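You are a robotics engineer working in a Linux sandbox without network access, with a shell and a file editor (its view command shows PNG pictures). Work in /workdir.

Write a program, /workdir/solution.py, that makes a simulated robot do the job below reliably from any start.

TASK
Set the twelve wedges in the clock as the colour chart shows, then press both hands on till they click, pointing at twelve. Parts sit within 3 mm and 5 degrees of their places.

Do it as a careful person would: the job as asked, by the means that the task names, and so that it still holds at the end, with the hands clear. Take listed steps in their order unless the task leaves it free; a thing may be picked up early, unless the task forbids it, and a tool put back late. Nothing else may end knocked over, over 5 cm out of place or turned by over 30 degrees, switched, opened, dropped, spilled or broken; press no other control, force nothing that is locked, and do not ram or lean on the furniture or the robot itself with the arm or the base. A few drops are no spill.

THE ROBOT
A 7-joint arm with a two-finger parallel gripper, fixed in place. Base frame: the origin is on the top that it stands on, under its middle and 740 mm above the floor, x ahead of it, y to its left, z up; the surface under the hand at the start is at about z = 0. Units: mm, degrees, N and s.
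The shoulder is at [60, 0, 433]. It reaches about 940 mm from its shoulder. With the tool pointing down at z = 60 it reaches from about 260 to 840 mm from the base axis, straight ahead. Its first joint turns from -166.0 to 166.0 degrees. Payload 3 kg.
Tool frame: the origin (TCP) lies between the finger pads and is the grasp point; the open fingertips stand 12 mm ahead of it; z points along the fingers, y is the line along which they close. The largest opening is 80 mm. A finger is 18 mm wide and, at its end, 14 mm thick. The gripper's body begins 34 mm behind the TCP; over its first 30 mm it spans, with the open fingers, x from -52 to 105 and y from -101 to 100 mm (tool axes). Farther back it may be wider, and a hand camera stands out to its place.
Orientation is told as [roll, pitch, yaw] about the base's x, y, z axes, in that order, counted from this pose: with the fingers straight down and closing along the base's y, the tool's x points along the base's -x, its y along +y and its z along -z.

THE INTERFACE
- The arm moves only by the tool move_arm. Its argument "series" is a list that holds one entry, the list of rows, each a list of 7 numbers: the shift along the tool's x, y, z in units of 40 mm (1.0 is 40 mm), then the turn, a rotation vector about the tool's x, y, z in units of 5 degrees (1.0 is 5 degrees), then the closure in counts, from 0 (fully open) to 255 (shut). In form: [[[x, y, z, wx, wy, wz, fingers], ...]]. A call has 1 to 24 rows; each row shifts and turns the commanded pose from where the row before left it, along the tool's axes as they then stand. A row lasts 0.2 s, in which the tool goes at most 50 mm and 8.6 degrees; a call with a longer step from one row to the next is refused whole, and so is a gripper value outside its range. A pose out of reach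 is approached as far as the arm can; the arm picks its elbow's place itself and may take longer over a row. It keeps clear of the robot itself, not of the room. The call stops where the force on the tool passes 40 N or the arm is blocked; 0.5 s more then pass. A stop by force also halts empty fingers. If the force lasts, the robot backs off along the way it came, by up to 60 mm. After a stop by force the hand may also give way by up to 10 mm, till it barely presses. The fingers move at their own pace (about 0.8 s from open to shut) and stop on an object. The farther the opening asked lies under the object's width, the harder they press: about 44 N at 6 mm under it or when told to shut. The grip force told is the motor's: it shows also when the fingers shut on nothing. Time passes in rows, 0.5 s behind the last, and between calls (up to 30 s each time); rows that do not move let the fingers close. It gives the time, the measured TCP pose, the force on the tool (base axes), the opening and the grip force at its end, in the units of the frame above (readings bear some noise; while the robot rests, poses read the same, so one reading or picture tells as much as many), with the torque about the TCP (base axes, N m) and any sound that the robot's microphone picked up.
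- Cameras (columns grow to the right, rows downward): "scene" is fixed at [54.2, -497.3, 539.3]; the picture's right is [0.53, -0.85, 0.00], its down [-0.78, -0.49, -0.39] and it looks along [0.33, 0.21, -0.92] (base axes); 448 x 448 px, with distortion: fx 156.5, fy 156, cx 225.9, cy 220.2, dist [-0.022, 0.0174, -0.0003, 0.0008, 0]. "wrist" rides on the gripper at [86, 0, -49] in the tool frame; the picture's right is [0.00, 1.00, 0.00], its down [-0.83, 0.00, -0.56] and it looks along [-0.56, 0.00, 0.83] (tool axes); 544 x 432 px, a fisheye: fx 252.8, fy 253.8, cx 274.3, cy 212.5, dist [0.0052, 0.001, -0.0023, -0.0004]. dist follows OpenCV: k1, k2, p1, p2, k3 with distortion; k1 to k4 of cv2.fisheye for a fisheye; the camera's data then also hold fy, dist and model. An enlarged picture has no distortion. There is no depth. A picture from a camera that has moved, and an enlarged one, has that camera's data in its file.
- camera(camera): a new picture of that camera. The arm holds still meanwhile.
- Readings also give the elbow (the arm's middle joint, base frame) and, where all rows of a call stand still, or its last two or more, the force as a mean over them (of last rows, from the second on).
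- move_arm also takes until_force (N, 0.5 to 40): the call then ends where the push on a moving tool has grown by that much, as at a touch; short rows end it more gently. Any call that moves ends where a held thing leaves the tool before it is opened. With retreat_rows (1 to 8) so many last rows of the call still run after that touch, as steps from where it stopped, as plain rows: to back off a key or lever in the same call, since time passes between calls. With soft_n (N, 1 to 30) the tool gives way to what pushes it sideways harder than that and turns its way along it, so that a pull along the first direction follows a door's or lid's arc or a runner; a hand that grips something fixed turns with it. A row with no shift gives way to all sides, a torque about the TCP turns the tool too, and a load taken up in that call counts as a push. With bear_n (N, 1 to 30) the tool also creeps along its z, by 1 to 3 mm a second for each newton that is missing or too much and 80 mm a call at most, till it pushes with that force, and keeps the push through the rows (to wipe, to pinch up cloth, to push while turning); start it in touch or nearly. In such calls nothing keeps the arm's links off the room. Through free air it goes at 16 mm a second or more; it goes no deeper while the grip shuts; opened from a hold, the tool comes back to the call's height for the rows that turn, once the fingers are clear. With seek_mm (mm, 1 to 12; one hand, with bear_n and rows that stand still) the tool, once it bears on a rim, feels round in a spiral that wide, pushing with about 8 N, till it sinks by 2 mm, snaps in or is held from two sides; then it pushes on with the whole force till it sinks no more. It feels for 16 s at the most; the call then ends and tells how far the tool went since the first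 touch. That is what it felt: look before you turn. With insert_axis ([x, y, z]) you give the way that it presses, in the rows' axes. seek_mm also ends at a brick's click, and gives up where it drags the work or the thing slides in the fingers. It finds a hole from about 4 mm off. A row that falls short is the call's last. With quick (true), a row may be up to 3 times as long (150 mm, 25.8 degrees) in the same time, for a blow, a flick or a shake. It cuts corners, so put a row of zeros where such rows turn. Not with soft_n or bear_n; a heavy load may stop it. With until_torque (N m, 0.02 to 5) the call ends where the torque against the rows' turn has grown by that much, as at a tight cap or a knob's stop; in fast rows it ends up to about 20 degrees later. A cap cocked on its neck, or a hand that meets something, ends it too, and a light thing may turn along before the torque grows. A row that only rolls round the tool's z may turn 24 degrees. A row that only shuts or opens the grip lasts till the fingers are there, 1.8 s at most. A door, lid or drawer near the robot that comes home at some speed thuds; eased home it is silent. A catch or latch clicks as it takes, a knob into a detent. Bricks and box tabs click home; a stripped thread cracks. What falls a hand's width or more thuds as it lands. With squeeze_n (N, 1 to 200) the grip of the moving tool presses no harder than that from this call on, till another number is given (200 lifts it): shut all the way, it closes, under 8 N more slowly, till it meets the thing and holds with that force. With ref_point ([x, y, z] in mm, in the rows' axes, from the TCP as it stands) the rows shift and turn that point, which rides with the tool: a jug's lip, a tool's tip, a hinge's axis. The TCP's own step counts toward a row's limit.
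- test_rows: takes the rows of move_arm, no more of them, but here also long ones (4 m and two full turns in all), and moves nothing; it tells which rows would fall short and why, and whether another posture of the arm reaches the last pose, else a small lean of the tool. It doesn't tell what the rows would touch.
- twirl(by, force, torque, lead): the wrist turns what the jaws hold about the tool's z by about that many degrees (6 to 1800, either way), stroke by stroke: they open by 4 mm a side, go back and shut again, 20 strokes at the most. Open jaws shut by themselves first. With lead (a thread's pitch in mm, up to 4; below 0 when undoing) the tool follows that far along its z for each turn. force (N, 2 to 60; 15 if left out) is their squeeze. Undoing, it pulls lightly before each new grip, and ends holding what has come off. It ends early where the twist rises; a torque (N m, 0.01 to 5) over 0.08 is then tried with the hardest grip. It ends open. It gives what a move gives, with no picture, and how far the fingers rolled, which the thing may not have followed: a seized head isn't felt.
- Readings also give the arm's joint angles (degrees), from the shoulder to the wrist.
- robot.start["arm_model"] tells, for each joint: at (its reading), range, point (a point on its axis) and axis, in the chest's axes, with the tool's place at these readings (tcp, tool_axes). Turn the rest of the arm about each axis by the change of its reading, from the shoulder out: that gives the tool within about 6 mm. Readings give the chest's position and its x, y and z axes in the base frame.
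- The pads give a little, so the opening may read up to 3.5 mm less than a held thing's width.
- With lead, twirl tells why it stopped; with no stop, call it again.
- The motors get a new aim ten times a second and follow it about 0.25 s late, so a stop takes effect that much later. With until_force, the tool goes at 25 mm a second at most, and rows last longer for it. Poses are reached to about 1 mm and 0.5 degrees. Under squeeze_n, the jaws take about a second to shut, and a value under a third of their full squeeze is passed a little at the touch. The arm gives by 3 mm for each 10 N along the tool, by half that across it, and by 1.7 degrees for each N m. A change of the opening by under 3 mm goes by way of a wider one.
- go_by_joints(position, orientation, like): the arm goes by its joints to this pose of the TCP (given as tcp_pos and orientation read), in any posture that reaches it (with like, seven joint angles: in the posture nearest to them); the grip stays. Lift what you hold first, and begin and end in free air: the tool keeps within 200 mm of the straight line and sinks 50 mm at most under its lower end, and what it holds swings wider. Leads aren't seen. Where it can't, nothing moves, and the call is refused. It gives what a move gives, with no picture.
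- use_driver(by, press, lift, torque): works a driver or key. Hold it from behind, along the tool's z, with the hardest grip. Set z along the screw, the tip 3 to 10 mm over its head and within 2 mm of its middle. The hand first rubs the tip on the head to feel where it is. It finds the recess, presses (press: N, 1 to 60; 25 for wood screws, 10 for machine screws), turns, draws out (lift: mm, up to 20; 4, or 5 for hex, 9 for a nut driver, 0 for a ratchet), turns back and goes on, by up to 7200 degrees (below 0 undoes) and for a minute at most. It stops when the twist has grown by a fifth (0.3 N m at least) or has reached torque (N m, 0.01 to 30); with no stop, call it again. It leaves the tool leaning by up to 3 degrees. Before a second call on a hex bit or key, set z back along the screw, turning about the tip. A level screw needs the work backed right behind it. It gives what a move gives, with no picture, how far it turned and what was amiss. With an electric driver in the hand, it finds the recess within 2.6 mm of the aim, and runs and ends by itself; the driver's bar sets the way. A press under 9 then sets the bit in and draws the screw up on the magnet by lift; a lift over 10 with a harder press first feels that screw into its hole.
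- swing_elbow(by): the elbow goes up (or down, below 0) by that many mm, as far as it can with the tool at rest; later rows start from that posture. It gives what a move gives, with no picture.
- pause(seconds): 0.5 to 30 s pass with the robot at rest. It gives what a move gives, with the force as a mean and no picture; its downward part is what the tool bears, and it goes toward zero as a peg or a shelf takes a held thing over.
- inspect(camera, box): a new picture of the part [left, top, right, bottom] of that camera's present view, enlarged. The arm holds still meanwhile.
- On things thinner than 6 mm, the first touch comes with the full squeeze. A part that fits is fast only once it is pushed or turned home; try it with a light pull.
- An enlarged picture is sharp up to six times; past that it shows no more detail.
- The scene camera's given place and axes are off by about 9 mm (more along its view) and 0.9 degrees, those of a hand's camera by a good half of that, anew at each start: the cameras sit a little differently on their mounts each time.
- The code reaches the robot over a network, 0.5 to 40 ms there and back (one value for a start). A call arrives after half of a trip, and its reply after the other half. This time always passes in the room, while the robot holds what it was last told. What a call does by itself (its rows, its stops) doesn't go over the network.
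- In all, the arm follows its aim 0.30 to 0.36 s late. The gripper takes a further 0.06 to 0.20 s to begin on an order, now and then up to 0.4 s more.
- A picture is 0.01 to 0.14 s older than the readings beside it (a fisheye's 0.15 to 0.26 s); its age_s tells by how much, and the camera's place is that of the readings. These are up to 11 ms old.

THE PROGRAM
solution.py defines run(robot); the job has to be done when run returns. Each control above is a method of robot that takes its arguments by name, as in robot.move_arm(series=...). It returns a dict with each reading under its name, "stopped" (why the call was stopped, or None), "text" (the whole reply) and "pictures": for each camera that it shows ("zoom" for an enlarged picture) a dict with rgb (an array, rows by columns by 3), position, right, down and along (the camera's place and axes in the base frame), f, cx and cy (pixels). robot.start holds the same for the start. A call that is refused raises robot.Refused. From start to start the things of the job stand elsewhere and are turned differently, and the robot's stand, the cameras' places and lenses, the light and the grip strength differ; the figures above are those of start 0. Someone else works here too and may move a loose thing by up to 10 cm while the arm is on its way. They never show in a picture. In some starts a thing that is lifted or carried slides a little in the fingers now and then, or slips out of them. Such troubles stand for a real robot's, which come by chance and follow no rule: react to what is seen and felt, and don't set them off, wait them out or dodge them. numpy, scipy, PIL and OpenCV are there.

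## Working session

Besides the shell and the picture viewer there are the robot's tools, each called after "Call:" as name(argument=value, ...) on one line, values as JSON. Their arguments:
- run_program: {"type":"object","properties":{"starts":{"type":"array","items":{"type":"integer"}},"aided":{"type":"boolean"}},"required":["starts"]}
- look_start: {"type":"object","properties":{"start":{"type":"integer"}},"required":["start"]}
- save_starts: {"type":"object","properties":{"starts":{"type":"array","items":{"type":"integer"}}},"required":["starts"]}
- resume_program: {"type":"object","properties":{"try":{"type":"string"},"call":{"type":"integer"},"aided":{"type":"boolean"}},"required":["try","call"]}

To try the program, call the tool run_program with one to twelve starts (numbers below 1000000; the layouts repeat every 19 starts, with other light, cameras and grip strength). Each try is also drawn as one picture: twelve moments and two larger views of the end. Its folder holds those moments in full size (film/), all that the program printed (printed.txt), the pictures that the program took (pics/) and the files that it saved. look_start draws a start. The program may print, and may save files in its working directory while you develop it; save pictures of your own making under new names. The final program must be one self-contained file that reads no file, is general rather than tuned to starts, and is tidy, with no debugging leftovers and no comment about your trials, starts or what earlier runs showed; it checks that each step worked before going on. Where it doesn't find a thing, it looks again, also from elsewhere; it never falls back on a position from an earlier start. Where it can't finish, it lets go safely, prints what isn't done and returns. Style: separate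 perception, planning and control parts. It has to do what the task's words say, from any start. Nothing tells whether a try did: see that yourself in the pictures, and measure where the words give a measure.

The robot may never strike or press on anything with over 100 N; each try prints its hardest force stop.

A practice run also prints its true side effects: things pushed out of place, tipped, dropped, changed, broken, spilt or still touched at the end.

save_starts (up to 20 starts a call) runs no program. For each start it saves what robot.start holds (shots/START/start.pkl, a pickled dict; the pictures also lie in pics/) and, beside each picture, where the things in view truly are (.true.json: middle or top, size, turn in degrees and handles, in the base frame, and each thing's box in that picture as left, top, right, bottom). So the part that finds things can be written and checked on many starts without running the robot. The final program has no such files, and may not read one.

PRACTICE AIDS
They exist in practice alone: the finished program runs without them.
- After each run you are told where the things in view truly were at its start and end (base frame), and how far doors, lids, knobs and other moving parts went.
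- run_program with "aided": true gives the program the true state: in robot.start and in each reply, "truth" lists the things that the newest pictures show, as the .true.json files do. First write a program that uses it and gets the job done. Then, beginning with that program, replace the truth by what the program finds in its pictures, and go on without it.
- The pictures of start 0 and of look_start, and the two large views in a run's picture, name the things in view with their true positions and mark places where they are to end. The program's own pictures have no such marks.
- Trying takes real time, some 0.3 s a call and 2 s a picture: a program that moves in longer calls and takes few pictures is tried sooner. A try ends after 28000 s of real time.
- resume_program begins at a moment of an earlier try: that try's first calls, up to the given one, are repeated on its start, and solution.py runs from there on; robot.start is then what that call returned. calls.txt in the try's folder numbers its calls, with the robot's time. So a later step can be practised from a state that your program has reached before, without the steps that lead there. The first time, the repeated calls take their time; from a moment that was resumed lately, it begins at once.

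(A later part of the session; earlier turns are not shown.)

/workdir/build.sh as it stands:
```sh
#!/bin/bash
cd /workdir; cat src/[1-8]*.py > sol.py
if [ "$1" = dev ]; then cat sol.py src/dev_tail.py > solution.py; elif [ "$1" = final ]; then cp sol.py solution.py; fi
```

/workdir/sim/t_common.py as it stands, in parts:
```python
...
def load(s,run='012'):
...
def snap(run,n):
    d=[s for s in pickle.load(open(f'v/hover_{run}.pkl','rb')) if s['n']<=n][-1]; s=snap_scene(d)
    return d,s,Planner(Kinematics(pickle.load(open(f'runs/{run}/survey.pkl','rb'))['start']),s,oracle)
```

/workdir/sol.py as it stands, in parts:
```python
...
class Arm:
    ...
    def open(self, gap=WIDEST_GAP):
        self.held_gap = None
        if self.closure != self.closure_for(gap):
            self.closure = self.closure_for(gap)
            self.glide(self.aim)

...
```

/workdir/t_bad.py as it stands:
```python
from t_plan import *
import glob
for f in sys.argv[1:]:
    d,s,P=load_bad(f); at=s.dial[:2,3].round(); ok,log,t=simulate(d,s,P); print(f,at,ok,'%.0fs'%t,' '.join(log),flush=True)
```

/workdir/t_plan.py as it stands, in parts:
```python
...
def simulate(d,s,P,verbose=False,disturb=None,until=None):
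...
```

```bash
cd /workdir && cat v/rp.log; ps aux | grep t_replay | head -2; (nohup python t_bad.py v/bad_dial_12_12_0.pkl v/bad_dial_12_12_1.pkl v/bad_dial_12_6_1.pkl v/bad_dial_12_9_1.pkl v/bad_dial_14_0_1.pkl v/bad_dial_14_12_0.pkl v/bad_dial_14_3_0.pkl v/bad_dial_14_3_1.pkl v/bad_dial_14_6_1.pkl v/bad_dial_14_9_0.pkl v/bad_dial_14_9_1.pkl v/bad_dial_5_0_1.pkl > v/bad.log 2>&1 &) ; (nohup python t_plan.py 0 1 2 3 4 5 6 7 8 9 10 11 12 13 14 15 16 17 18 > v/plan.log 2>&1 &); python tv.py 035_start90 | cut -c1-190 | awk 'NR>12' | head -120
```

```text
035_start99 52
agent     9204  0.0  0.0   4320  2676 ?        S    02:10   0:00 grep t_replay
143 !REFUSED go_by_joints it found no way there; nothing moved
145 !REFUSED go_by_joints it found no way there; nothing moved
146 !REFUSED go_by_joints it found no way there; nothing moved
149 !REFUSED go_by_joints it found no way there; nothing moved <found wed.68
157 >examine [334. 177.2] 158.21 35 <found wed.68
166 >examine [225. -553.] 110 35 <found wed.68
176 >examine [166.6 -18.6 13.5] 110 10 <found wed.68
188 wedge 5 (w29 open49 lean30 at[303. -11. 34.]) c61
198 <fit_held Fit(0.88,33) d[0.01 0.12 0.23 2.44 -0.07 1.8]
201 <lower_into err[0.15 -0.61 4.33] rot[-0.05 -0.12 0.05] lean30
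206 <feel_for_opening True OK
210 wedge 6 (w44 open64 lean8 at[365. 350. 26.]) SHIFT c11
218 >lay_down
220 <fit_held Fit(0.78,34) d[-0.01 0.01 -0.07 -0. -0.05 0.]
226 >examine [119.9 379.8 11.] 190 <found wed.68
235 >examine [166.4 -18.5 13.5] 110 -25
245 <fit_dial Fit(0.65,105) d[3.91 0.81 -0. -0.6] <found 
260 >examine [168. -22.] 110 35 <found 
269 >examine [335.5 177.7] 159.8 35 <found 
279 !REFUSED go_by_joints it found no way there; nothing moved
281 !REFUSED go_by_joints it found no way there; nothing moved
283 !REFUSED go_by_joints it found no way there; nothing moved
285 !REFUSED go_by_joints it found no way there; nothing moved
304 >examine [165. -25.] 110 -35 <found 
313 >examine [334. 177.5] 158.33 -35 <found 
323 wedge 6 (w31 open51 lean0 at[120. 380. 22.]) c72
335 <fit_held Fit(0.81,42) d[0.01 0.02 0.21 0.15 -0.07 0.06]
338 <lower_into err[0.19 -0.32 4.89] rot[0.35 -0.07 -0.17] lean0
341 <feel_for_opening True OK
347 wedge 12 (w44 open64 lean47 at[178. -114. 22.]) SHIFT c37
355 >lay_down
357 <fit_held Fit(0.70,33) d[-0. -0. -0.12 -0. -0. 0.]
361 >examine [400.9 -40.2 19.4] 190 <found 
370 >examine [400.9 -40.2 19.4] 260 <found 
394 >examine [168. -22.] 110 35 <found wed.69
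404 >examine [393.9 172.5] 110 35 <found wed.69
413 >examine [166.8 -18.3 13.5] 110 10
422 <fit_dial Fit(0.72,86) d[2.26 -1.48 -0. 0.11] <found 
423 !REFUSED go_by_joints it found no way there; nothing moved
425 !REFUSED go_by_joints it found no way there; nothing moved
427 !REFUSED go_by_joints it found no way there; nothing moved
429 !REFUSED go_by_joints it found no way there; nothing moved
448 >examine [165. -25.] 110 -35 <found 
457 >examine [393.8 172.5] 110 -35 <found 
466 wedge 1 (w44 open64 lean0 at[230. 397. 30.]) c14
476 <fit_held Fit(0.73,38) d[0.02 0.02 0.29 -0. -0.1 0.]
479 <lower_into err[1.06 0.24 4.41] rot[-0. 0.4 0.02] lean0
483 <feel_for_opening True OK
487 wedge 2 (w44 open64 lean0 at[425. -251. 22.]) c15
500 <lower_into err[-0.25 0.45 4.43] rot[-0.1 -0.06 -0.13] lean0
503 <feel_for_opening True OK
507 wedge 3 (w44 open64 lean8 at[310. 466. 32.]) c14
521 <lower_into err[-0.25 -0.38 4.39] rot[-0.29 -0.14 -0.08] lean8
524 <feel_for_opening True OK
530 wedge 8 (w44 open64 lean0 at[230. 465. 30.]) c10 OK
549 wedge 9 (w44 open64 lean0 at[320. -104. 30.]) c10
559 <fit_held Fit(0.81,38) d[0. 0.02 -0.19 -0. -0.03 0.]
562 <lower_into err[-0.06 0.1 5.19] rot[-0.1 -0.23 -0.3] lean0
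587 <feel_for_opening True OK
593 wedge 10 (w44 open64 lean0 at[289. 598. 22.]) c11
606 <lower_into err[0.31 0.32 5.34] rot[0. -0.42 -0.04] lean0
610 <feel_for_opening True OK
617 wedge 4 (w44 open64 lean15 at[227. 623. 24.]) c23
631 <lower_into err[-0.15 -0.33 4.32] rot[-0.04 0.05 0.13] lean15
634 <feel_for_opening True OK
641 wedge 12 (w44 open64 lean0 at[400. -40. 30.]) c9
651 <fit_held Fit(0.75,38) d[-0. 0. -0.49 0. -0.04 0.] OK
658 wedge 11 (w44 open64 lean30 at[91. -231. 26.]) c39
677 <fit_dial Fit(0.79,61) d[-0.02 -0.22 0. 0.24] OK
678 >examine [295.6 179.3 -0.] 150 <found 
702 >examine [168. -19.] 110 35
711 <fit_dial Fit(0.68,34) d[2.78 -1.26 -0. -1.02]
711 <fit_dial Fit(0.80,34) d[2.76 -1.02 0. -0.24] <found wed.66
711 >examine [395. 172.8] 110 35 <found wed.66
720 >examine [225. -553.] 110 35 <found wed.66
730 >examine [166.7 -18.2 13.5] 110 10
739 <fit_dial Fit(0.66,29) d[2.22 -2.55 0. -0.84]
739 <fit_dial Fit(0.77,30) d[2.02 -2.22 0. -0.04] <found wed.66
740 wedge 7 (w44 open64 lean51 at[179. -20. 27.]) SHIFT c66
743 <fit_resting Fit(0.72,38) d[0.55 0.1 0.72 -0.24 1.27 -0.] z13.5
747 >lay_down
749 <fit_held Fit(0.92,33) d[0. 0. 2.43 6.69 0.04 -4.01]
754 >examine [399.5 -40.2 19.2] 190 <found 
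764 wedge 7 (w44 open64 lean0 at[402. -40. 30.]) c6 OK
783 >examine [295.3 178.8 -0.] 150 <found 
792 hour hand (w18 open38 lean0 at[418. 509. 25.]) c13
803 <fit_held Fit(0.82,47) d[-0. 0.07 -0.41 -0.06 -0.02 0.15]
806 <lower_into err[0.58 -0.56 4.41] rot[0.14 -0.02 0.05] lean0
807 ~move_arm ['heard: snap'] [294.9, 179.2, 47.1] F[0.5, 0.8, 2.0]
812 <fit_dial Fit(0.79,45) d[-0.8 -0.46 -0. 0.03] OK
812 minute hand (w18 open38 lean4 at[410. -152. 24.]) c13
825 <lower_into err[0.75 0.24 7.72] rot[0.01 0.39 0.28] lean0
828 <feel_for_opening True
829 ~move_arm ['heard: snap'] [294.6, 178.5, 58.7] F[-0.6, -0.8, 6.7] OK
835 >examine [293.8 178.6 -0.] 150 <found 
844 end
```

```bash
cd /workdir && head -30 runs/035_start90/trace.txt | cut -c1-250; for s in 78 87 88 89 90 91 92 93 94 95 96 99; do echo $s $(grep -c '<feel_for' runs/035_start$s/trace.txt) $(grep '<tune_camera' runs/035_start$s/trace.txt | cut -c18-200); done
```

```text
  29    47    51   <tune_camera [ -2.36   0.52 -10.82  -0.13  -0.13   0.04] [1.4 0.2 0. ] dial [296. 180.  -0.] -4.2
  29    47    65 >examine [271.5 542. ] 146.7 0
  38    64    77   <fit_dial Fit(0.00,0) d[0. 0. 0. 0.]
  38    64   103   <find_parts wed[309. 465.  19.]t0s0.80 wed[229. 465.  19.]t0s0.84 wed[226. 619.  11.]t0s0.87 wed[289. 597.  11.]t0s0.80 hou[418. 508.  14.]t0s0.77
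  38    64   104   <sort_out loose 5 fitted 0
  38    64   104 >examine [297. 374.] 128.54 0
  47    84   117   <fit_dial Fit(0.97,316) d[-1.23  0.2  -0.    0.01]
  47    84   121   <find_parts wed[289. 597.  11.]t0s0.80 hou[418. 508.  14.]t0s0.77 wed[230. 398.  19.]t0s0.85 wed[364. 349.  15.]t23s0.85
  47    84   122   <sort_out loose 7 fitted 0
  47    84   122 >examine [239.6 -59.4] 148.3 0
  56   100   137   <fit_dial Fit(0.93,521) d[ 4.11 -0.92  0.   -0.13]
  56   100   153   <find_parts wed[289. 597.  11.]t0s0.80 hou[418. 508.  14.]t0s0.77 wed[302.  -3.  19.]t0s0.84 wed[ 170. -115.   14.]t13s0.94 wed[ 321. -105.   19.]t0s0.83
  56   100   154   <sort_out loose 10 fitted 0
  56   100   154 >examine [ 417. -202.] 111.35 0
  65   118   166   <fit_dial Fit(0.00,0) d[0. 0. 0. 0.]
  65   118   189   <find_parts wed[289. 597.  11.]t0s0.80 hou[418. 508.  14.]t0s0.77 wed[ 425. -251.   11.]t0s0.92 min[ 412. -153.   14.]t0s0.89
  65   118   189   <sort_out loose 12 fitted 0
  65   118   189 >examine [  84. -223.] 110 0
  74   139   205   <fit_dial Fit(0.00,0) d[0. 0. 0. 0.]
  74   139   212   <find_parts wed[289. 597.  11.]t0s0.80 hou[418. 508.  14.]t0s0.77 wed[  83. -228.   11.]t0s0.88
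  74   139   212   <sort_out loose 13 fitted 0
  74   139   212 >examine [330.  843.5] 110 0
  85   160   230   <fit_dial Fit(0.00,0) d[0. 0. 0. 0.]
  85   160   230   <find_parts wed[289. 597.  11.]t0s0.80 hou[418. 508.  14.]t0s0.77
  85   160   230   <sort_out loose 13 fitted 0
  85   160   230 >examine [432. 170.] 110 0
  94   175   242   <fit_dial Fit(0.95,448) d[-2.87  2.04  0.    0.08]
  94   175   248   <find_parts wed[289. 597.  11.]t0s0.80 hou[418. 508.  14.]t0s0.77
  94   175   248   <sort_out loose 13 fitted 0
  94   175   248 >examine [ 225. -553.] 110 0
78 13 <tune_camera [ 5.78 5.72 -16.68 -0.09 -0.35 -0.07] [-0.5 0.5 0.9] dial [315. -15.1 -0. ] -0.0
87 10 <tune_camera [ 1.04 7.36 -1.42 -0.06 -0.39 0.05] [-0.5 3.1 0.7] dial [492.1 -87.7 -0. ] 49.6
88 9 <tune_camera [ 2.67 2.29 0.39 -0.63 0.24 0.64] [0.4 3.4 1. ] dial [280.6 181.6 -0. ] 176.1
89 6 <tune_camera [ 2.4 1.93 4.1 -0.31 0.08 0.3 ] [-0. 2.8 0.7] dial [ 275.4 -211. -0. ] 178.4
90 9 <tune_camera [ -2.36 0.52 -10.82 -0.13 -0.13 0.04] [1.4 0.2 0. ] dial [296. 180. -0.] -4.2
91 5 <tune_camera [-2.12 6.33 -1.42 -0.28 -0.28 0.32] [-0.7 3.4 0.3] dial [310. 189.4 -0. ] -2.8
92 6 <tune_camera [-2.17 -0.37 7.8 -0.12 -0.15 0.21] [-0.5 4. 1.2] dial [314.1 191.8 -0. ] -0.4
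93 4 <tune_camera [-5.01 1.02 2.71 -0.12 0. 0.19] [-0.9 2.1 -0.3] dial [ 287.5 -420.6 -0. ] -9.0
94 6 <tune_camera [-4.36 3.7 -6.46 -0.46 -0.82 -0.04] [0.2 0.8 1.2] dial [303.4 173.4 -0. ] -0.3
95 8 <tune_camera [ 1.34 -1.23 -6.71 -0.35 -0. -0.11] [-0.5 2.6 0.4] dial [ 300.3 -212.2 -0. ] -6.5
96 7 <tune_camera [ 3.45 5.43 3.72 -0.41 -0.73 0.25] [-0.8 2.8 1.8] dial [246. 289.2 -0. ] 89.5
99 5 <tune_camera [-1.19 0.49 1.96 -0.15 -0.06 0.25] [-0.4 3.6 0.9] dial [282.7 273.5 -0. ] 10.5
```

```bash
cd /workdir && cat t_pics.py; cat t_fin.py; cat tv.py; python tv.py 035_start78 | cut -c1-190 | awk 'NR>4' | head -90
```

```text
"""python t_pics.py RUN n n ..: the pictures of those calls (or the next picture) -> v/a.png"""
from t_common import *
import sys
L=rec(sys.argv[1]); ims=[]
for n in map(int,sys.argv[2:]):
    while L[n][0] not in('inspect','camera'): n+=1
    p=L[n][2]['pictures']; p=p.get('zoom') or p['wrist']; im=np.ascontiguousarray(np.asarray(p['rgb'],np.uint8)[...,::-1])
    cv2.putText(im,str(n),(5,20),0,.7,(0,0,255),2); ims.append(im)
grid(ims,3,'v/a.png')
"""final looks: seated vs free fits of fitted parts"""
from t_common import *
import sys
for run in sys.argv[1:]:
    L=rec(run); S=pickle.load(open(f'v/hover_{run}.pkl','rb'))
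    ex=[int(l.split()[0]) for l in open(f'runs/{run}/trace.txt') if '>examine' in l and l.rstrip().endswith(' 150')]
    for n0 in ex:
        d=[s for s in S if s['n']<=n0][-1]; sc=snap_scene(d); cam=Camera(); cam.mount,cam.lens,cam.balance=d['cam']
        ns=[n for n in range(n0,min(n0+16,len(L))) if L[n][0]=='inspect'][:3]
        views=[view_at(L,n,cam) for n in ns]
        f=fit_dial(views,sc.dial,sc.fitted,sc.large_solids()); sc.move_dial(frame(f.pose[:3,:3],(*f.pose[:2,3],sc.dial[2,3])))
        print(run,n0,ns,len(sc.fitted))
        for p in sc.fitted:
            scr=sc.screens_for(p)
            free=fit_part(views,p.shape,p.pose,(2,1.2,.7),springs(10,20),scr)
            r=fit_resting(views,p.shape,p.pose,sc.dial,scr)
            seat=fit_part(views,p.shape,sc.seat(p),(2,1.2,.7),springs((2,2,.3),(.5,.5,5)),scr)
            e=lambda f:np.r_[(t:=twist_of(inverse(sc.seat(p))@upright_form(p.shape,f.pose)))[:3],np.degrees(t[3:])]
            if np.abs(e(r)[3:]).max()>1.5 or np.abs(e(r)[:3]).max()>1 or seat.score<.75 or seat.score<free.score-.05:
                print('  ',p.name,'free',round(free.score,2),round(free.count),e(free),'rest',round(r.score,2),e(r),'seat',round(seat.score,2),e(seat))
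"""compact trace: python tv.py run [from [to]]; -a for all lines"""
import sys,re
a=[x for x in sys.argv[1:] if x!='-a']; full='-a' in sys.argv
lo=int(a[1]) if len(a)>1 else 0; hi=int(a[2]) if len(a)>2 else 10**9
out=[]
for l in open(f'runs/{a[0]}/trace.txt'):
    m=re.match(r'\s*(\d+)\s+(\d+)\s+(\d+) (.*)',l)
    if not m: out.append(l.rstrip()); continue
    n,t=int(m[1]),m[4].strip()
    if not lo<=n<=hi: continue
    t=re.sub(r'\s+',' ',t).replace('[ ','[').replace(' ]',']')
    if not full:
        sc=re.search(r'Fit\(([\d.]+),(\d+)',t)
        if t.startswith(('>search','<search','>look_for','<back_off','<pick_up True','<sort_out','<shut True','>feel')): continue
        if t.startswith('~move_arm') and 'touch' in t and 'heard' not in t: continue
        if t.startswith('<fit_dial') and (float(sc[1])>.8 or int(sc[2])<20): continue
        if t.startswith('<fit_resting') and float(sc[1])>.75: continue
        if t.startswith('<fit_held'):
            d=[abs(float(x)) for x in re.search(r'd\[(.*)\]',t)[1].split()]
            if float(sc[1])>.82 and max(d)<1.5: continue
        if t.startswith('<lower_into'):
            e=[float(x) for x in re.search(r'err\[(.*?)\]',t)[1].split()]
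            if e[2]<1.5: continue
        if t.startswith('<settle True'): continue
        if t.startswith('<check_seated') and 'True' in t: out[-1]+=' OK'; continue
        if t.startswith('<find_parts'): t='<found '+' '.join(re.findall(r'(\w{3})\[[^\]]*\]t\d+s0(\.\d+)',t).__iter__().__class__ and [x+y for x,y in re.findall(r'(\w{3})\[[^\]]*\]t\d+s0(\.\d+)',t)]); out[-1]+=' '+t; continue
        if t.startswith('<next_step'): pend=t.split('seat=')[1].replace('True cost ','c').replace('False cost ','SHIFT c'); continue
        if t.startswith('>pick_up'): t+=' '+globals().get('pend','')
        t=t.replace('>pick_up ','').replace('Pick','')
    out.append(f'{n} {t}'[:230])
print('\n'.join(out))
66 >examine [111. -451.] 110 0 <found wed.78 hou.70 wed.95
75 >examine [333. -763.] 110 0 <found wed.78 hou.70
84 >examine [381. 734.] 110 0 <found wed.78 hou.70
96 >examine [453. -16.] 110 0 <found wed.78 hou.70
111 >examine [216.6 278.4 19.] 110 -25 <found hou.70
120 >examine [424.7 298. 14.] 110 -25 <found hou.73
129 >examine [425.3 298.1 14.] 110 -25 <found hou.75
139 wedge 6 (w28 open48 lean0 at[317. 159. 30.]) c55
147 !REFUSED go_by_joints it found no way there; nothing moved
149 !REFUSED go_by_joints it found no way there; nothing moved
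157 <lower_into err[0.18 0.44 4.63] rot[-0. 0.05 -0.3] lean0
161 <feel_for_opening True OK
169 wedge 5 (w44 open64 lean30 at[309. -211. 34.]) c37
183 <lower_into err[-0.71 0.38 5.08] rot[0.02 0.57 -0.03] lean30
187 <feel_for_opening True OK
191 wedge 7 (w31 open51 lean7 at[131. -215. 22.]) c77
205 <lower_into err[1.12 1.42 5.76] rot[-0.23 -0.11 0.15] lean7
209 <feel_for_opening True OK
215 wedge 1 (w44 open64 lean30 at[210. 219. 34.]) c33
230 <lower_into err[0.1 -0.5 4.86] rot[0.06 0.01 0.07] lean30
233 <feel_for_opening True OK
237 wedge 3 (w44 open64 lean0 at[296. 271. 30.]) c9
250 <lower_into err[-0.14 -0.13 5.44] rot[0.2 0.06 0.08] lean0
253 <feel_for_opening True OK
257 wedge 4 (w44 open64 lean8 at[250. 377. 32.]) c22
272 <lower_into err[0.36 -0.17 5.02] rot[-0.3 -0.46 0.02] lean8
278 <feel_for_opening True OK
282 wedge 8 (w44 open64 lean7 at[216. 277. 32.]) c27
290 !REFUSED go_by_joints it found no way there; nothing moved
294 <fit_held Fit(0.91,40) d[-0.01 0.04 3.7 0. 0.13 -0.]
297 <lower_into err[0.59 -0.11 5.33] rot[0. 0.13 0.02] lean8
301 <feel_for_opening True OK
305 wedge 9 (w44 open64 lean0 at[313. -287. 30.]) c14 OK
322 wedge 10 (w44 open64 lean0 at[316. 362. 30.]) c12
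335 <lower_into err[-0.16 -0.38 4.63] rot[0. 0.01 -0.11] lean0
338 <feel_for_opening True OK
342 wedge 11 (w44 open64 lean0 at[108. -448. 22.]) c15
355 <lower_into err[0.3 0.09 4.44] rot[0.1 -0.03 -0.2] lean0
399 <feel_for_opening False
400 >correct_depth -1.56
402 <fit_held Fit(0.69,43) d[-0.03 0.06 3.35 -0. 0.11 0.]
405 <lower_into err[0.56 0.02 7.95] rot[0.2 0.08 0.02] lean0
417 <feel_for_opening True
418 <settle False h2.6
419 >correct_depth 1.95
419 >lay_down
426 >examine [320.3 219.6 18.8] 190 <found hou.71
435 >examine [424.8 297.7 14.] 110 -25 <found hou.73
444 wedge 11 (w44 open64 lean0 at[320. 220. 30.]) c4
457 <lower_into err[-0.74 0.56 3.59] rot[-0.2 0.34 0.24] lean0
501 <feel_for_opening False
502 >correct_depth -2.41
504 <fit_held Fit(0.90,38) d[-4.08 0.07 4.86 0.03 2.4 0.03]
507 <lower_into err[1.04 -1.03 6.46] rot[0.13 -0.06 -0.08] lean2
511 <feel_for_opening True OK
516 wedge 12 (w44 open64 lean15 at[184. -293. 28.]) c16
526 <fit_held Fit(0.88,37) d[0.01 0. 2.37 -0. 0.04 -0.] OK
533 wedge 2 (w31 open51 lean0 at[372. -461. 22.]) c50
551 <fit_dial Fit(0.65,35) d[0.58 0.28 -0. -0.6]
551 <fit_dial Fit(0.65,35) d[0.66 0.33 -0. -0.66] OK
552 >examine [316. -14.5 -0.] 150 <found hou.73
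563 >examine [425. 298.1 14.] 110 -25 <found hou.75
572 hour hand (w18 open38 lean7 at[426. 299. 23.]) c16
575 <fit_resting Fit(0.70,61) d[-0.41 -0.36 0. 0. -0. -0.42] z8.0
582 <fit_held Fit(0.75,27) d[-0. -0.02 -0.38 0.01 0.01 -0.07]
582 <fit_dial Fit(0.80,73) d[0.13 -0.18 -0. 0.03]
585 <lower_into err[-0.36 -0.18 11.57] rot[-0.19 0.01 -0.07] lean7
588 <feel_for_opening True
589 ~move_arm ['heard: snap'] [316.0, -15.0, 43.3] F[-2.4, 0.7, 6.0]
594 <fit_dial Fit(0.78,41) d[-0.48 0.29 -0. 0.01] OK
594 minute hand (w18 open38 lean7 at[412. -244. 25.]) c25
607 <lower_into err[0.08 -0.16 3.63] rot[0.23 0.07 0.18] lean8
608 ~move_arm ['heard: snap'] [316.6, -14.8, 56.9] F[-2.5, 1.1, 9.2] OK
614 >examine [315. -15. -0.] 150 <found 
625 end
```

```bash
cd /workdir && python tv.py 035_start99 0 200 | cut -c1-170 | head -30; python t_pics.py 035_start99 30 33 36 40 43 46; cat v/bad.log v/plan.log
```

```text
29 <tune_camera [-1.19 0.49 1.96 -0.15 -0.06 0.25] [-0.4 3.6 0.9] dial [282.7 273.5 -0.] 10.5
29 >examine [260.1 591.1] 147.07 0 <found wed.90 wed.89 wed.82 wed.75 wed.79
38 >examine [294. -77.5] 151.35 0 <found wed.79 wed.75 wed.70 wed.83 wed.90 wed.88 wed.91
50 >examine [372. 62.] 110 0 <found wed.79 wed.75 wed.70 wed.90
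59 >examine [435. 585.5] 111.72 0 <found wed.75 wed.70 wed.85 hou.79
68 >examine [594. 23.] 110 0 <found hou.79 wed.75 wed.70 min.89
79 >examine [457.4 540. 8.] 110 -25 <found wed.75 wed.70 hou.79
89 >examine [230.5 507.3 19.] 110 -25 <found hou.79 wed.70 wed.79
98 >examine [196.2 63.9 17.1] 110 -25
108 <fit_dial Fit(0.79,170) d[-2.23 -1.63 -0. 0.29] <found wed.79 hou.79 wed.73
108 >examine [230.5 507.4 19.] 110 -25 <found hou.79 wed.73
117 >examine [457. 540. 7.9] 110 -25 <found wed.73 hou.76
126 >examine [195.7 63.3 16.7] 110 -25 <found hou.76 wed.75
138 wedge 5 (w31 open51 lean0 at[376. 65. 30.]) c45
147 !REFUSED go_by_joints it found no way there; nothing moved
151 <fit_held Fit(0.66,40) d[-0.01 -0.01 -1.75 0.19 0. -0.13]
151 <fit_dial Fit(0.07,104) d[-1.08 -2.74 -0. -1.18]
151 <fit_dial Fit(0.08,105) d[-1.98 -3.61 0. -1.84]
151 >find_dial_again
158 >lay_down
160 <fit_held Fit(0.74,40) d[-0. 0.01 0.36 0.07 0.01 -0.08]
164 >examine [499.3 120.2 13.3] 190 <found hou.76 wed.75
173 >examine [457.1 539.9 8.3] 110 -25 <found wed.75
183 >examine [196. 63.4 17.] 110 -25
193 <fit_dial Fit(0.74,171) d[-1.29 -0.32 -0. 0.06] <found wed.74
195 wedge 7 (w36 open56 lean30 at[208. 73. 33.]) c84
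199 <fit_resting Fit(0.68,41) d[0.63 0.09 -0.11 -0.06 0.49 -0.31] z16.7
v/bad_dial_12_12_0.pkl [223. 214.] True 11s haul[l0 [40.  0.] 3s] 10[31 28>22] 2s[68 0>0] h m
```

View /workdir/v/a.png

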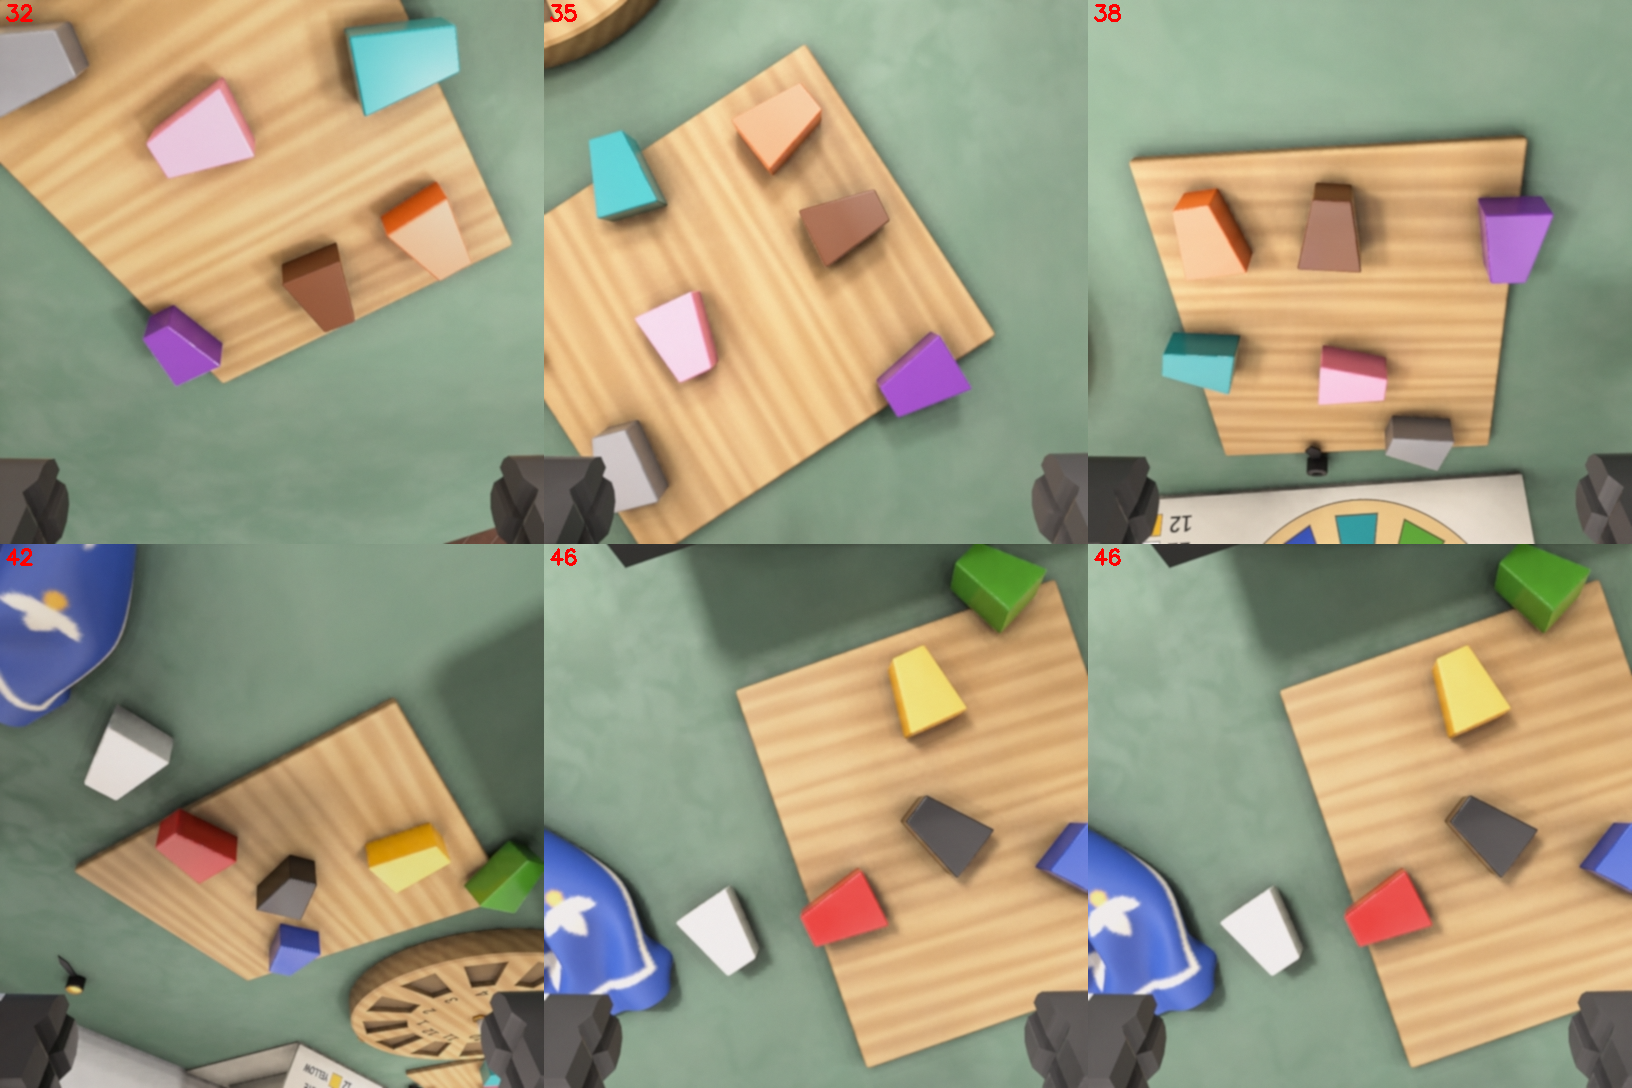

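```bash
cd /workdir && sleep 420; cat v/bad.log v/plan.log | cut -c1-220; cat > t_99.py <<'E'
from t_plan import *
S=pickle.load(open('v/hover_035_start99.pkl','rb')); print([(s['n'],s['kind']) for s in S][:12])
d,s,P=snap('035_start99',199); d['start']=pickle.load(open('runs/035_start99/survey.pkl','rb'))['start']
print(s.dial[:3,3],len(s.loose)); print(simulate(d,s,P))
E
timeout 150 python t_99.py
```

```text
v/bad_dial_12_12_0.pkl [223. 214.] True 11s haul[l0 [40.  0.] 3s] 10[31 28>22] 2s[68 0>0] h m
v/bad_dial_12_12_1.pkl [204. 164.] True 18s haul[l22 [60.  0.] 8s] 10[46 41>37] 2s[80 30>30] h m
v/bad_dial_12_6_1.pkl [186. 200.] True 43s haul[l22 [80.  0.] 11s] 10[35 28>22] 4 5 6 7 8 9 2s[66 0>0] h m
v/bad_dial_12_9_1.pkl [229. 215.] True 21s haul[l0 [30.  0.] 2s] 10[37 35>30] 7 8 9 2s[67 0>0] h m
v/bad_dial_14_0_1.pkl [236. 225.] True 35s haul[l0 [20.  0.] 2s] 5s[62 30>30] 6 4[35 22>23] shift7[56 w44 l53 t8 up1.0] shift12[37 w44 l40 t0 up1.0] 1 2 3 7 8 9 10 12 11[40 30>30] h m
v/bad_dial_14_12_0.pkl [229. 197.] True 14s haul[l0 [40.  0.] 4s] 4 12 11[40 30>30] h m
v/bad_dial_14_3_0.pkl [204. 202.] True 34s haul[l0 [60.  0.] 6s] 4[40 30>30] shift7[54 w44 l52 t7 up1.0] shift12[37 w44 l40 t0 up1.0] 1 2 3 7 8 9 10 12 11[40 30>30] h m
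v/bad_dial_14_3_1.pkl [229. 158.] True 87s haul[l8 [40.  0.] 3s] 4[40 30>30] shift4[22 w44 l23 t0 up1.0] shift7[57 w44 l51 t9 up1.0] 7 4[30 30>30] shift12[37 w44 l47 t8 up1.0] 1 2 3 8 9 10 12 11[40 30>30] h m
v/bad_dial_14_6_1.pkl [219. 197.] True 23s haul[l0 [50.  0.] 5s] 4[33 22>23] 2 3 7 8 9 10 12 11[40 30>30] h m
v/bad_dial_14_9_0.pkl [229. 152.] True 22s haul[l8 [40. -3.] 4s] 4[40 30>30] 8 9 10 12 11[39 30>30] h m
v/bad_dial_14_9_1.pkl [230. 148.] True 20s haul[l8 [40.  0.] 4s] 4[40 30>30] 8 9 10 12 11[39 30>30] h m
0 True 21s 7[46 38>37] 2 3 4 5 6 8 9 10 11 12 1[30 15>15] h m
1 True 37s 8s[61 30>30] shift7[15 w44 l30 t0 up1.0] 7s[74 22>23] 12[39 38>37] 1 2 3 4 5 6 9 10 11s[81 7>8] h m
2 True 33s 6s[55 0>0] 7s[76 7>8] 5[37 30>30] 1[33 30>30] 3 4 8 9 10 11 12 2s[50 0>0] h m
3 True 22s 1 2 3 6 7 5 8 9 11 12 4[29 23>22] 10[40 23>38] h m
4 True 26s 5s[44 0>0] 7s[83 31>45] 1 2 3 4 6 8 9 10 11 12s[70 30>30] h[30 2>23] m
5 True 23s 6s[48 8>8] 5[45 30>30] shift7[45 w44 l45 t1 up1.0] 1 2 3 4 7 8 9 10 11 12 h m
6 True 19s 4s[56 23>23] 5[37 37>37] 7s[62 30>30] 11s[65 30>30] 1 2 3 6 8 9 10 12 h m
7 True 16s 7s[60 30>30] 12[32 30>30] 1 2 3 4 5 6 8 9 10 11 h m[42 8>8]
8 True 66s 6s[56 8>22] 5s[81 30>15] 12[39 38>38] 1 4 7 9 10 11[33 23>22] 8s[58 0>0] 3 2s[61 13>0] shifth[57 w18 l22 t15 up1.0] h m
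9 True 24s 5s[60 0>0] 7s[63 30>30] 1 3 4 6 8 9 10 11 12 2[36 15>15] h m
10 True 40s shift1[47 w35 l38 t0 up1.0] 1s[80 15>15] 2s[72 8>8] 3 4 5 6 7 8 9 10 11 12[29 7>8] h m
11 True 37s shift4[67 w36 l41 t0 up1.0] 1 3 4 5 6 7 9 10 11 12 8[30 23>23] 2s[72 23>23] h m[42 15>15]
12 True 58s shift12[30 w44 l33 t8 up1.0] 12s[60 23>22] 11s[77 30>30] shift7[76 w36 l46 t8 up1.0] 1 3 4 5 6 7 8 9 10 2s[66 0>0] h m
[(139, 'still_there'), (151, 'measure_held'), (160, 'measure_held'), (162, 'let_go'), (197, 'still_there'), (206, 'measure_held'), (213, 'let_go'), (215, 'check_seated'), (220, 'still_there'), (228, 'measure_held'), (241, 'let_go'), (243, 'check_seated')]
[189.83 291.55  -0.  ] 14
(True, ['haul[l0 [10. 17.] 3s]', 'shift5[11 w44 l15 t0 up1.0]', '5s[61 22>23]', 'shift4[3 w44 l0 t0 up1.0]', '4[37 38>38]', '7s[84 30>45]', '1', '2', '3', '6', '8', '9', '10', '11', 'NOSLIDE', '12s[70 15>15]', 'h[31 3>23]', 'm'], 62.481402509)
```

```bash
cd /workdir && tail -2 v/bad.log | cut -c1-220; tail -7 v/plan.log | cut -c1-220; grep -c haul v/plan.log; ps aux | grep -c 't_plan\|t_bad'; cat dev.json; ./build.sh dev && python -c "import solution" && tail -7 solution.py; ls runs | tail -3
```

```text
v/bad_dial_14_9_1.pkl [230. 148.] True 20s haul[l8 [40.  0.] 4s] 4[40 30>30] 8 9 10 12 11[39 30>30] h m
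v/bad_dial_5_0_1.pkl [280. 135.] False 212s 5s[81 30>30] 6s[74 23>23] 1 2 3 4 8 9 10 11 12 STUCK wedge 7
12 True 58s shift12[30 w44 l33 t8 up1.0] 12s[60 23>22] 11s[77 30>30] shift7[76 w36 l46 t8 up1.0] 1 3 4 5 6 7 8 9 10 2s[66 0>0] h m
13 True 48s shift1[14 w44 l30 t0 up1.0] 1s[60 23>23] 3 4 5 6 7 8 9 11 12 2[34 0>0] 10[39 15>15] h m
14 True 53s 5s[61 30>30] shift6[10 w44 l8 t0 up1.0] 6s[72 0>0] shift7[58 w44 l53 t7 up1.0] shift12[37 w44 l40 t0 up1.0] 1 2 3 7 8 9 10 4 12 11[39 30>30] h m
15 True 34s 5s[64 8>7] 6[43 45>45] 1 2 3 4 8 9 10 11[28 23>22] 12[31 0>0] shift7[17 w44 l30 t0 up1.0] 7 h m
16 True 44s 6s[57 0>0] 5[36 30>30] shift7[24 w44 l45 t0 up1.0] 12[29 8>7] 1 3 4 7 8 9 10 11 2s[61 18>8] h m
17 True 38s 1 3 5 6 7 9 10 11 12 8[36 30>30] 4[39 15>15] 2s[70 22>23] h m
18 True 37s 5s[56 0>0] 6s[72 9>22] 12s[80 25>37] 1 3 4 7 8 9 10 11 2s[56 0>0] h m
0
1
{}
    job.report()


# ---------------- development harness ----------------
import sys; sys.path.insert(0, '/workdir')
import devtools
run = devtools.wrap(globals())
035_start95
035_start96
035_start99
```

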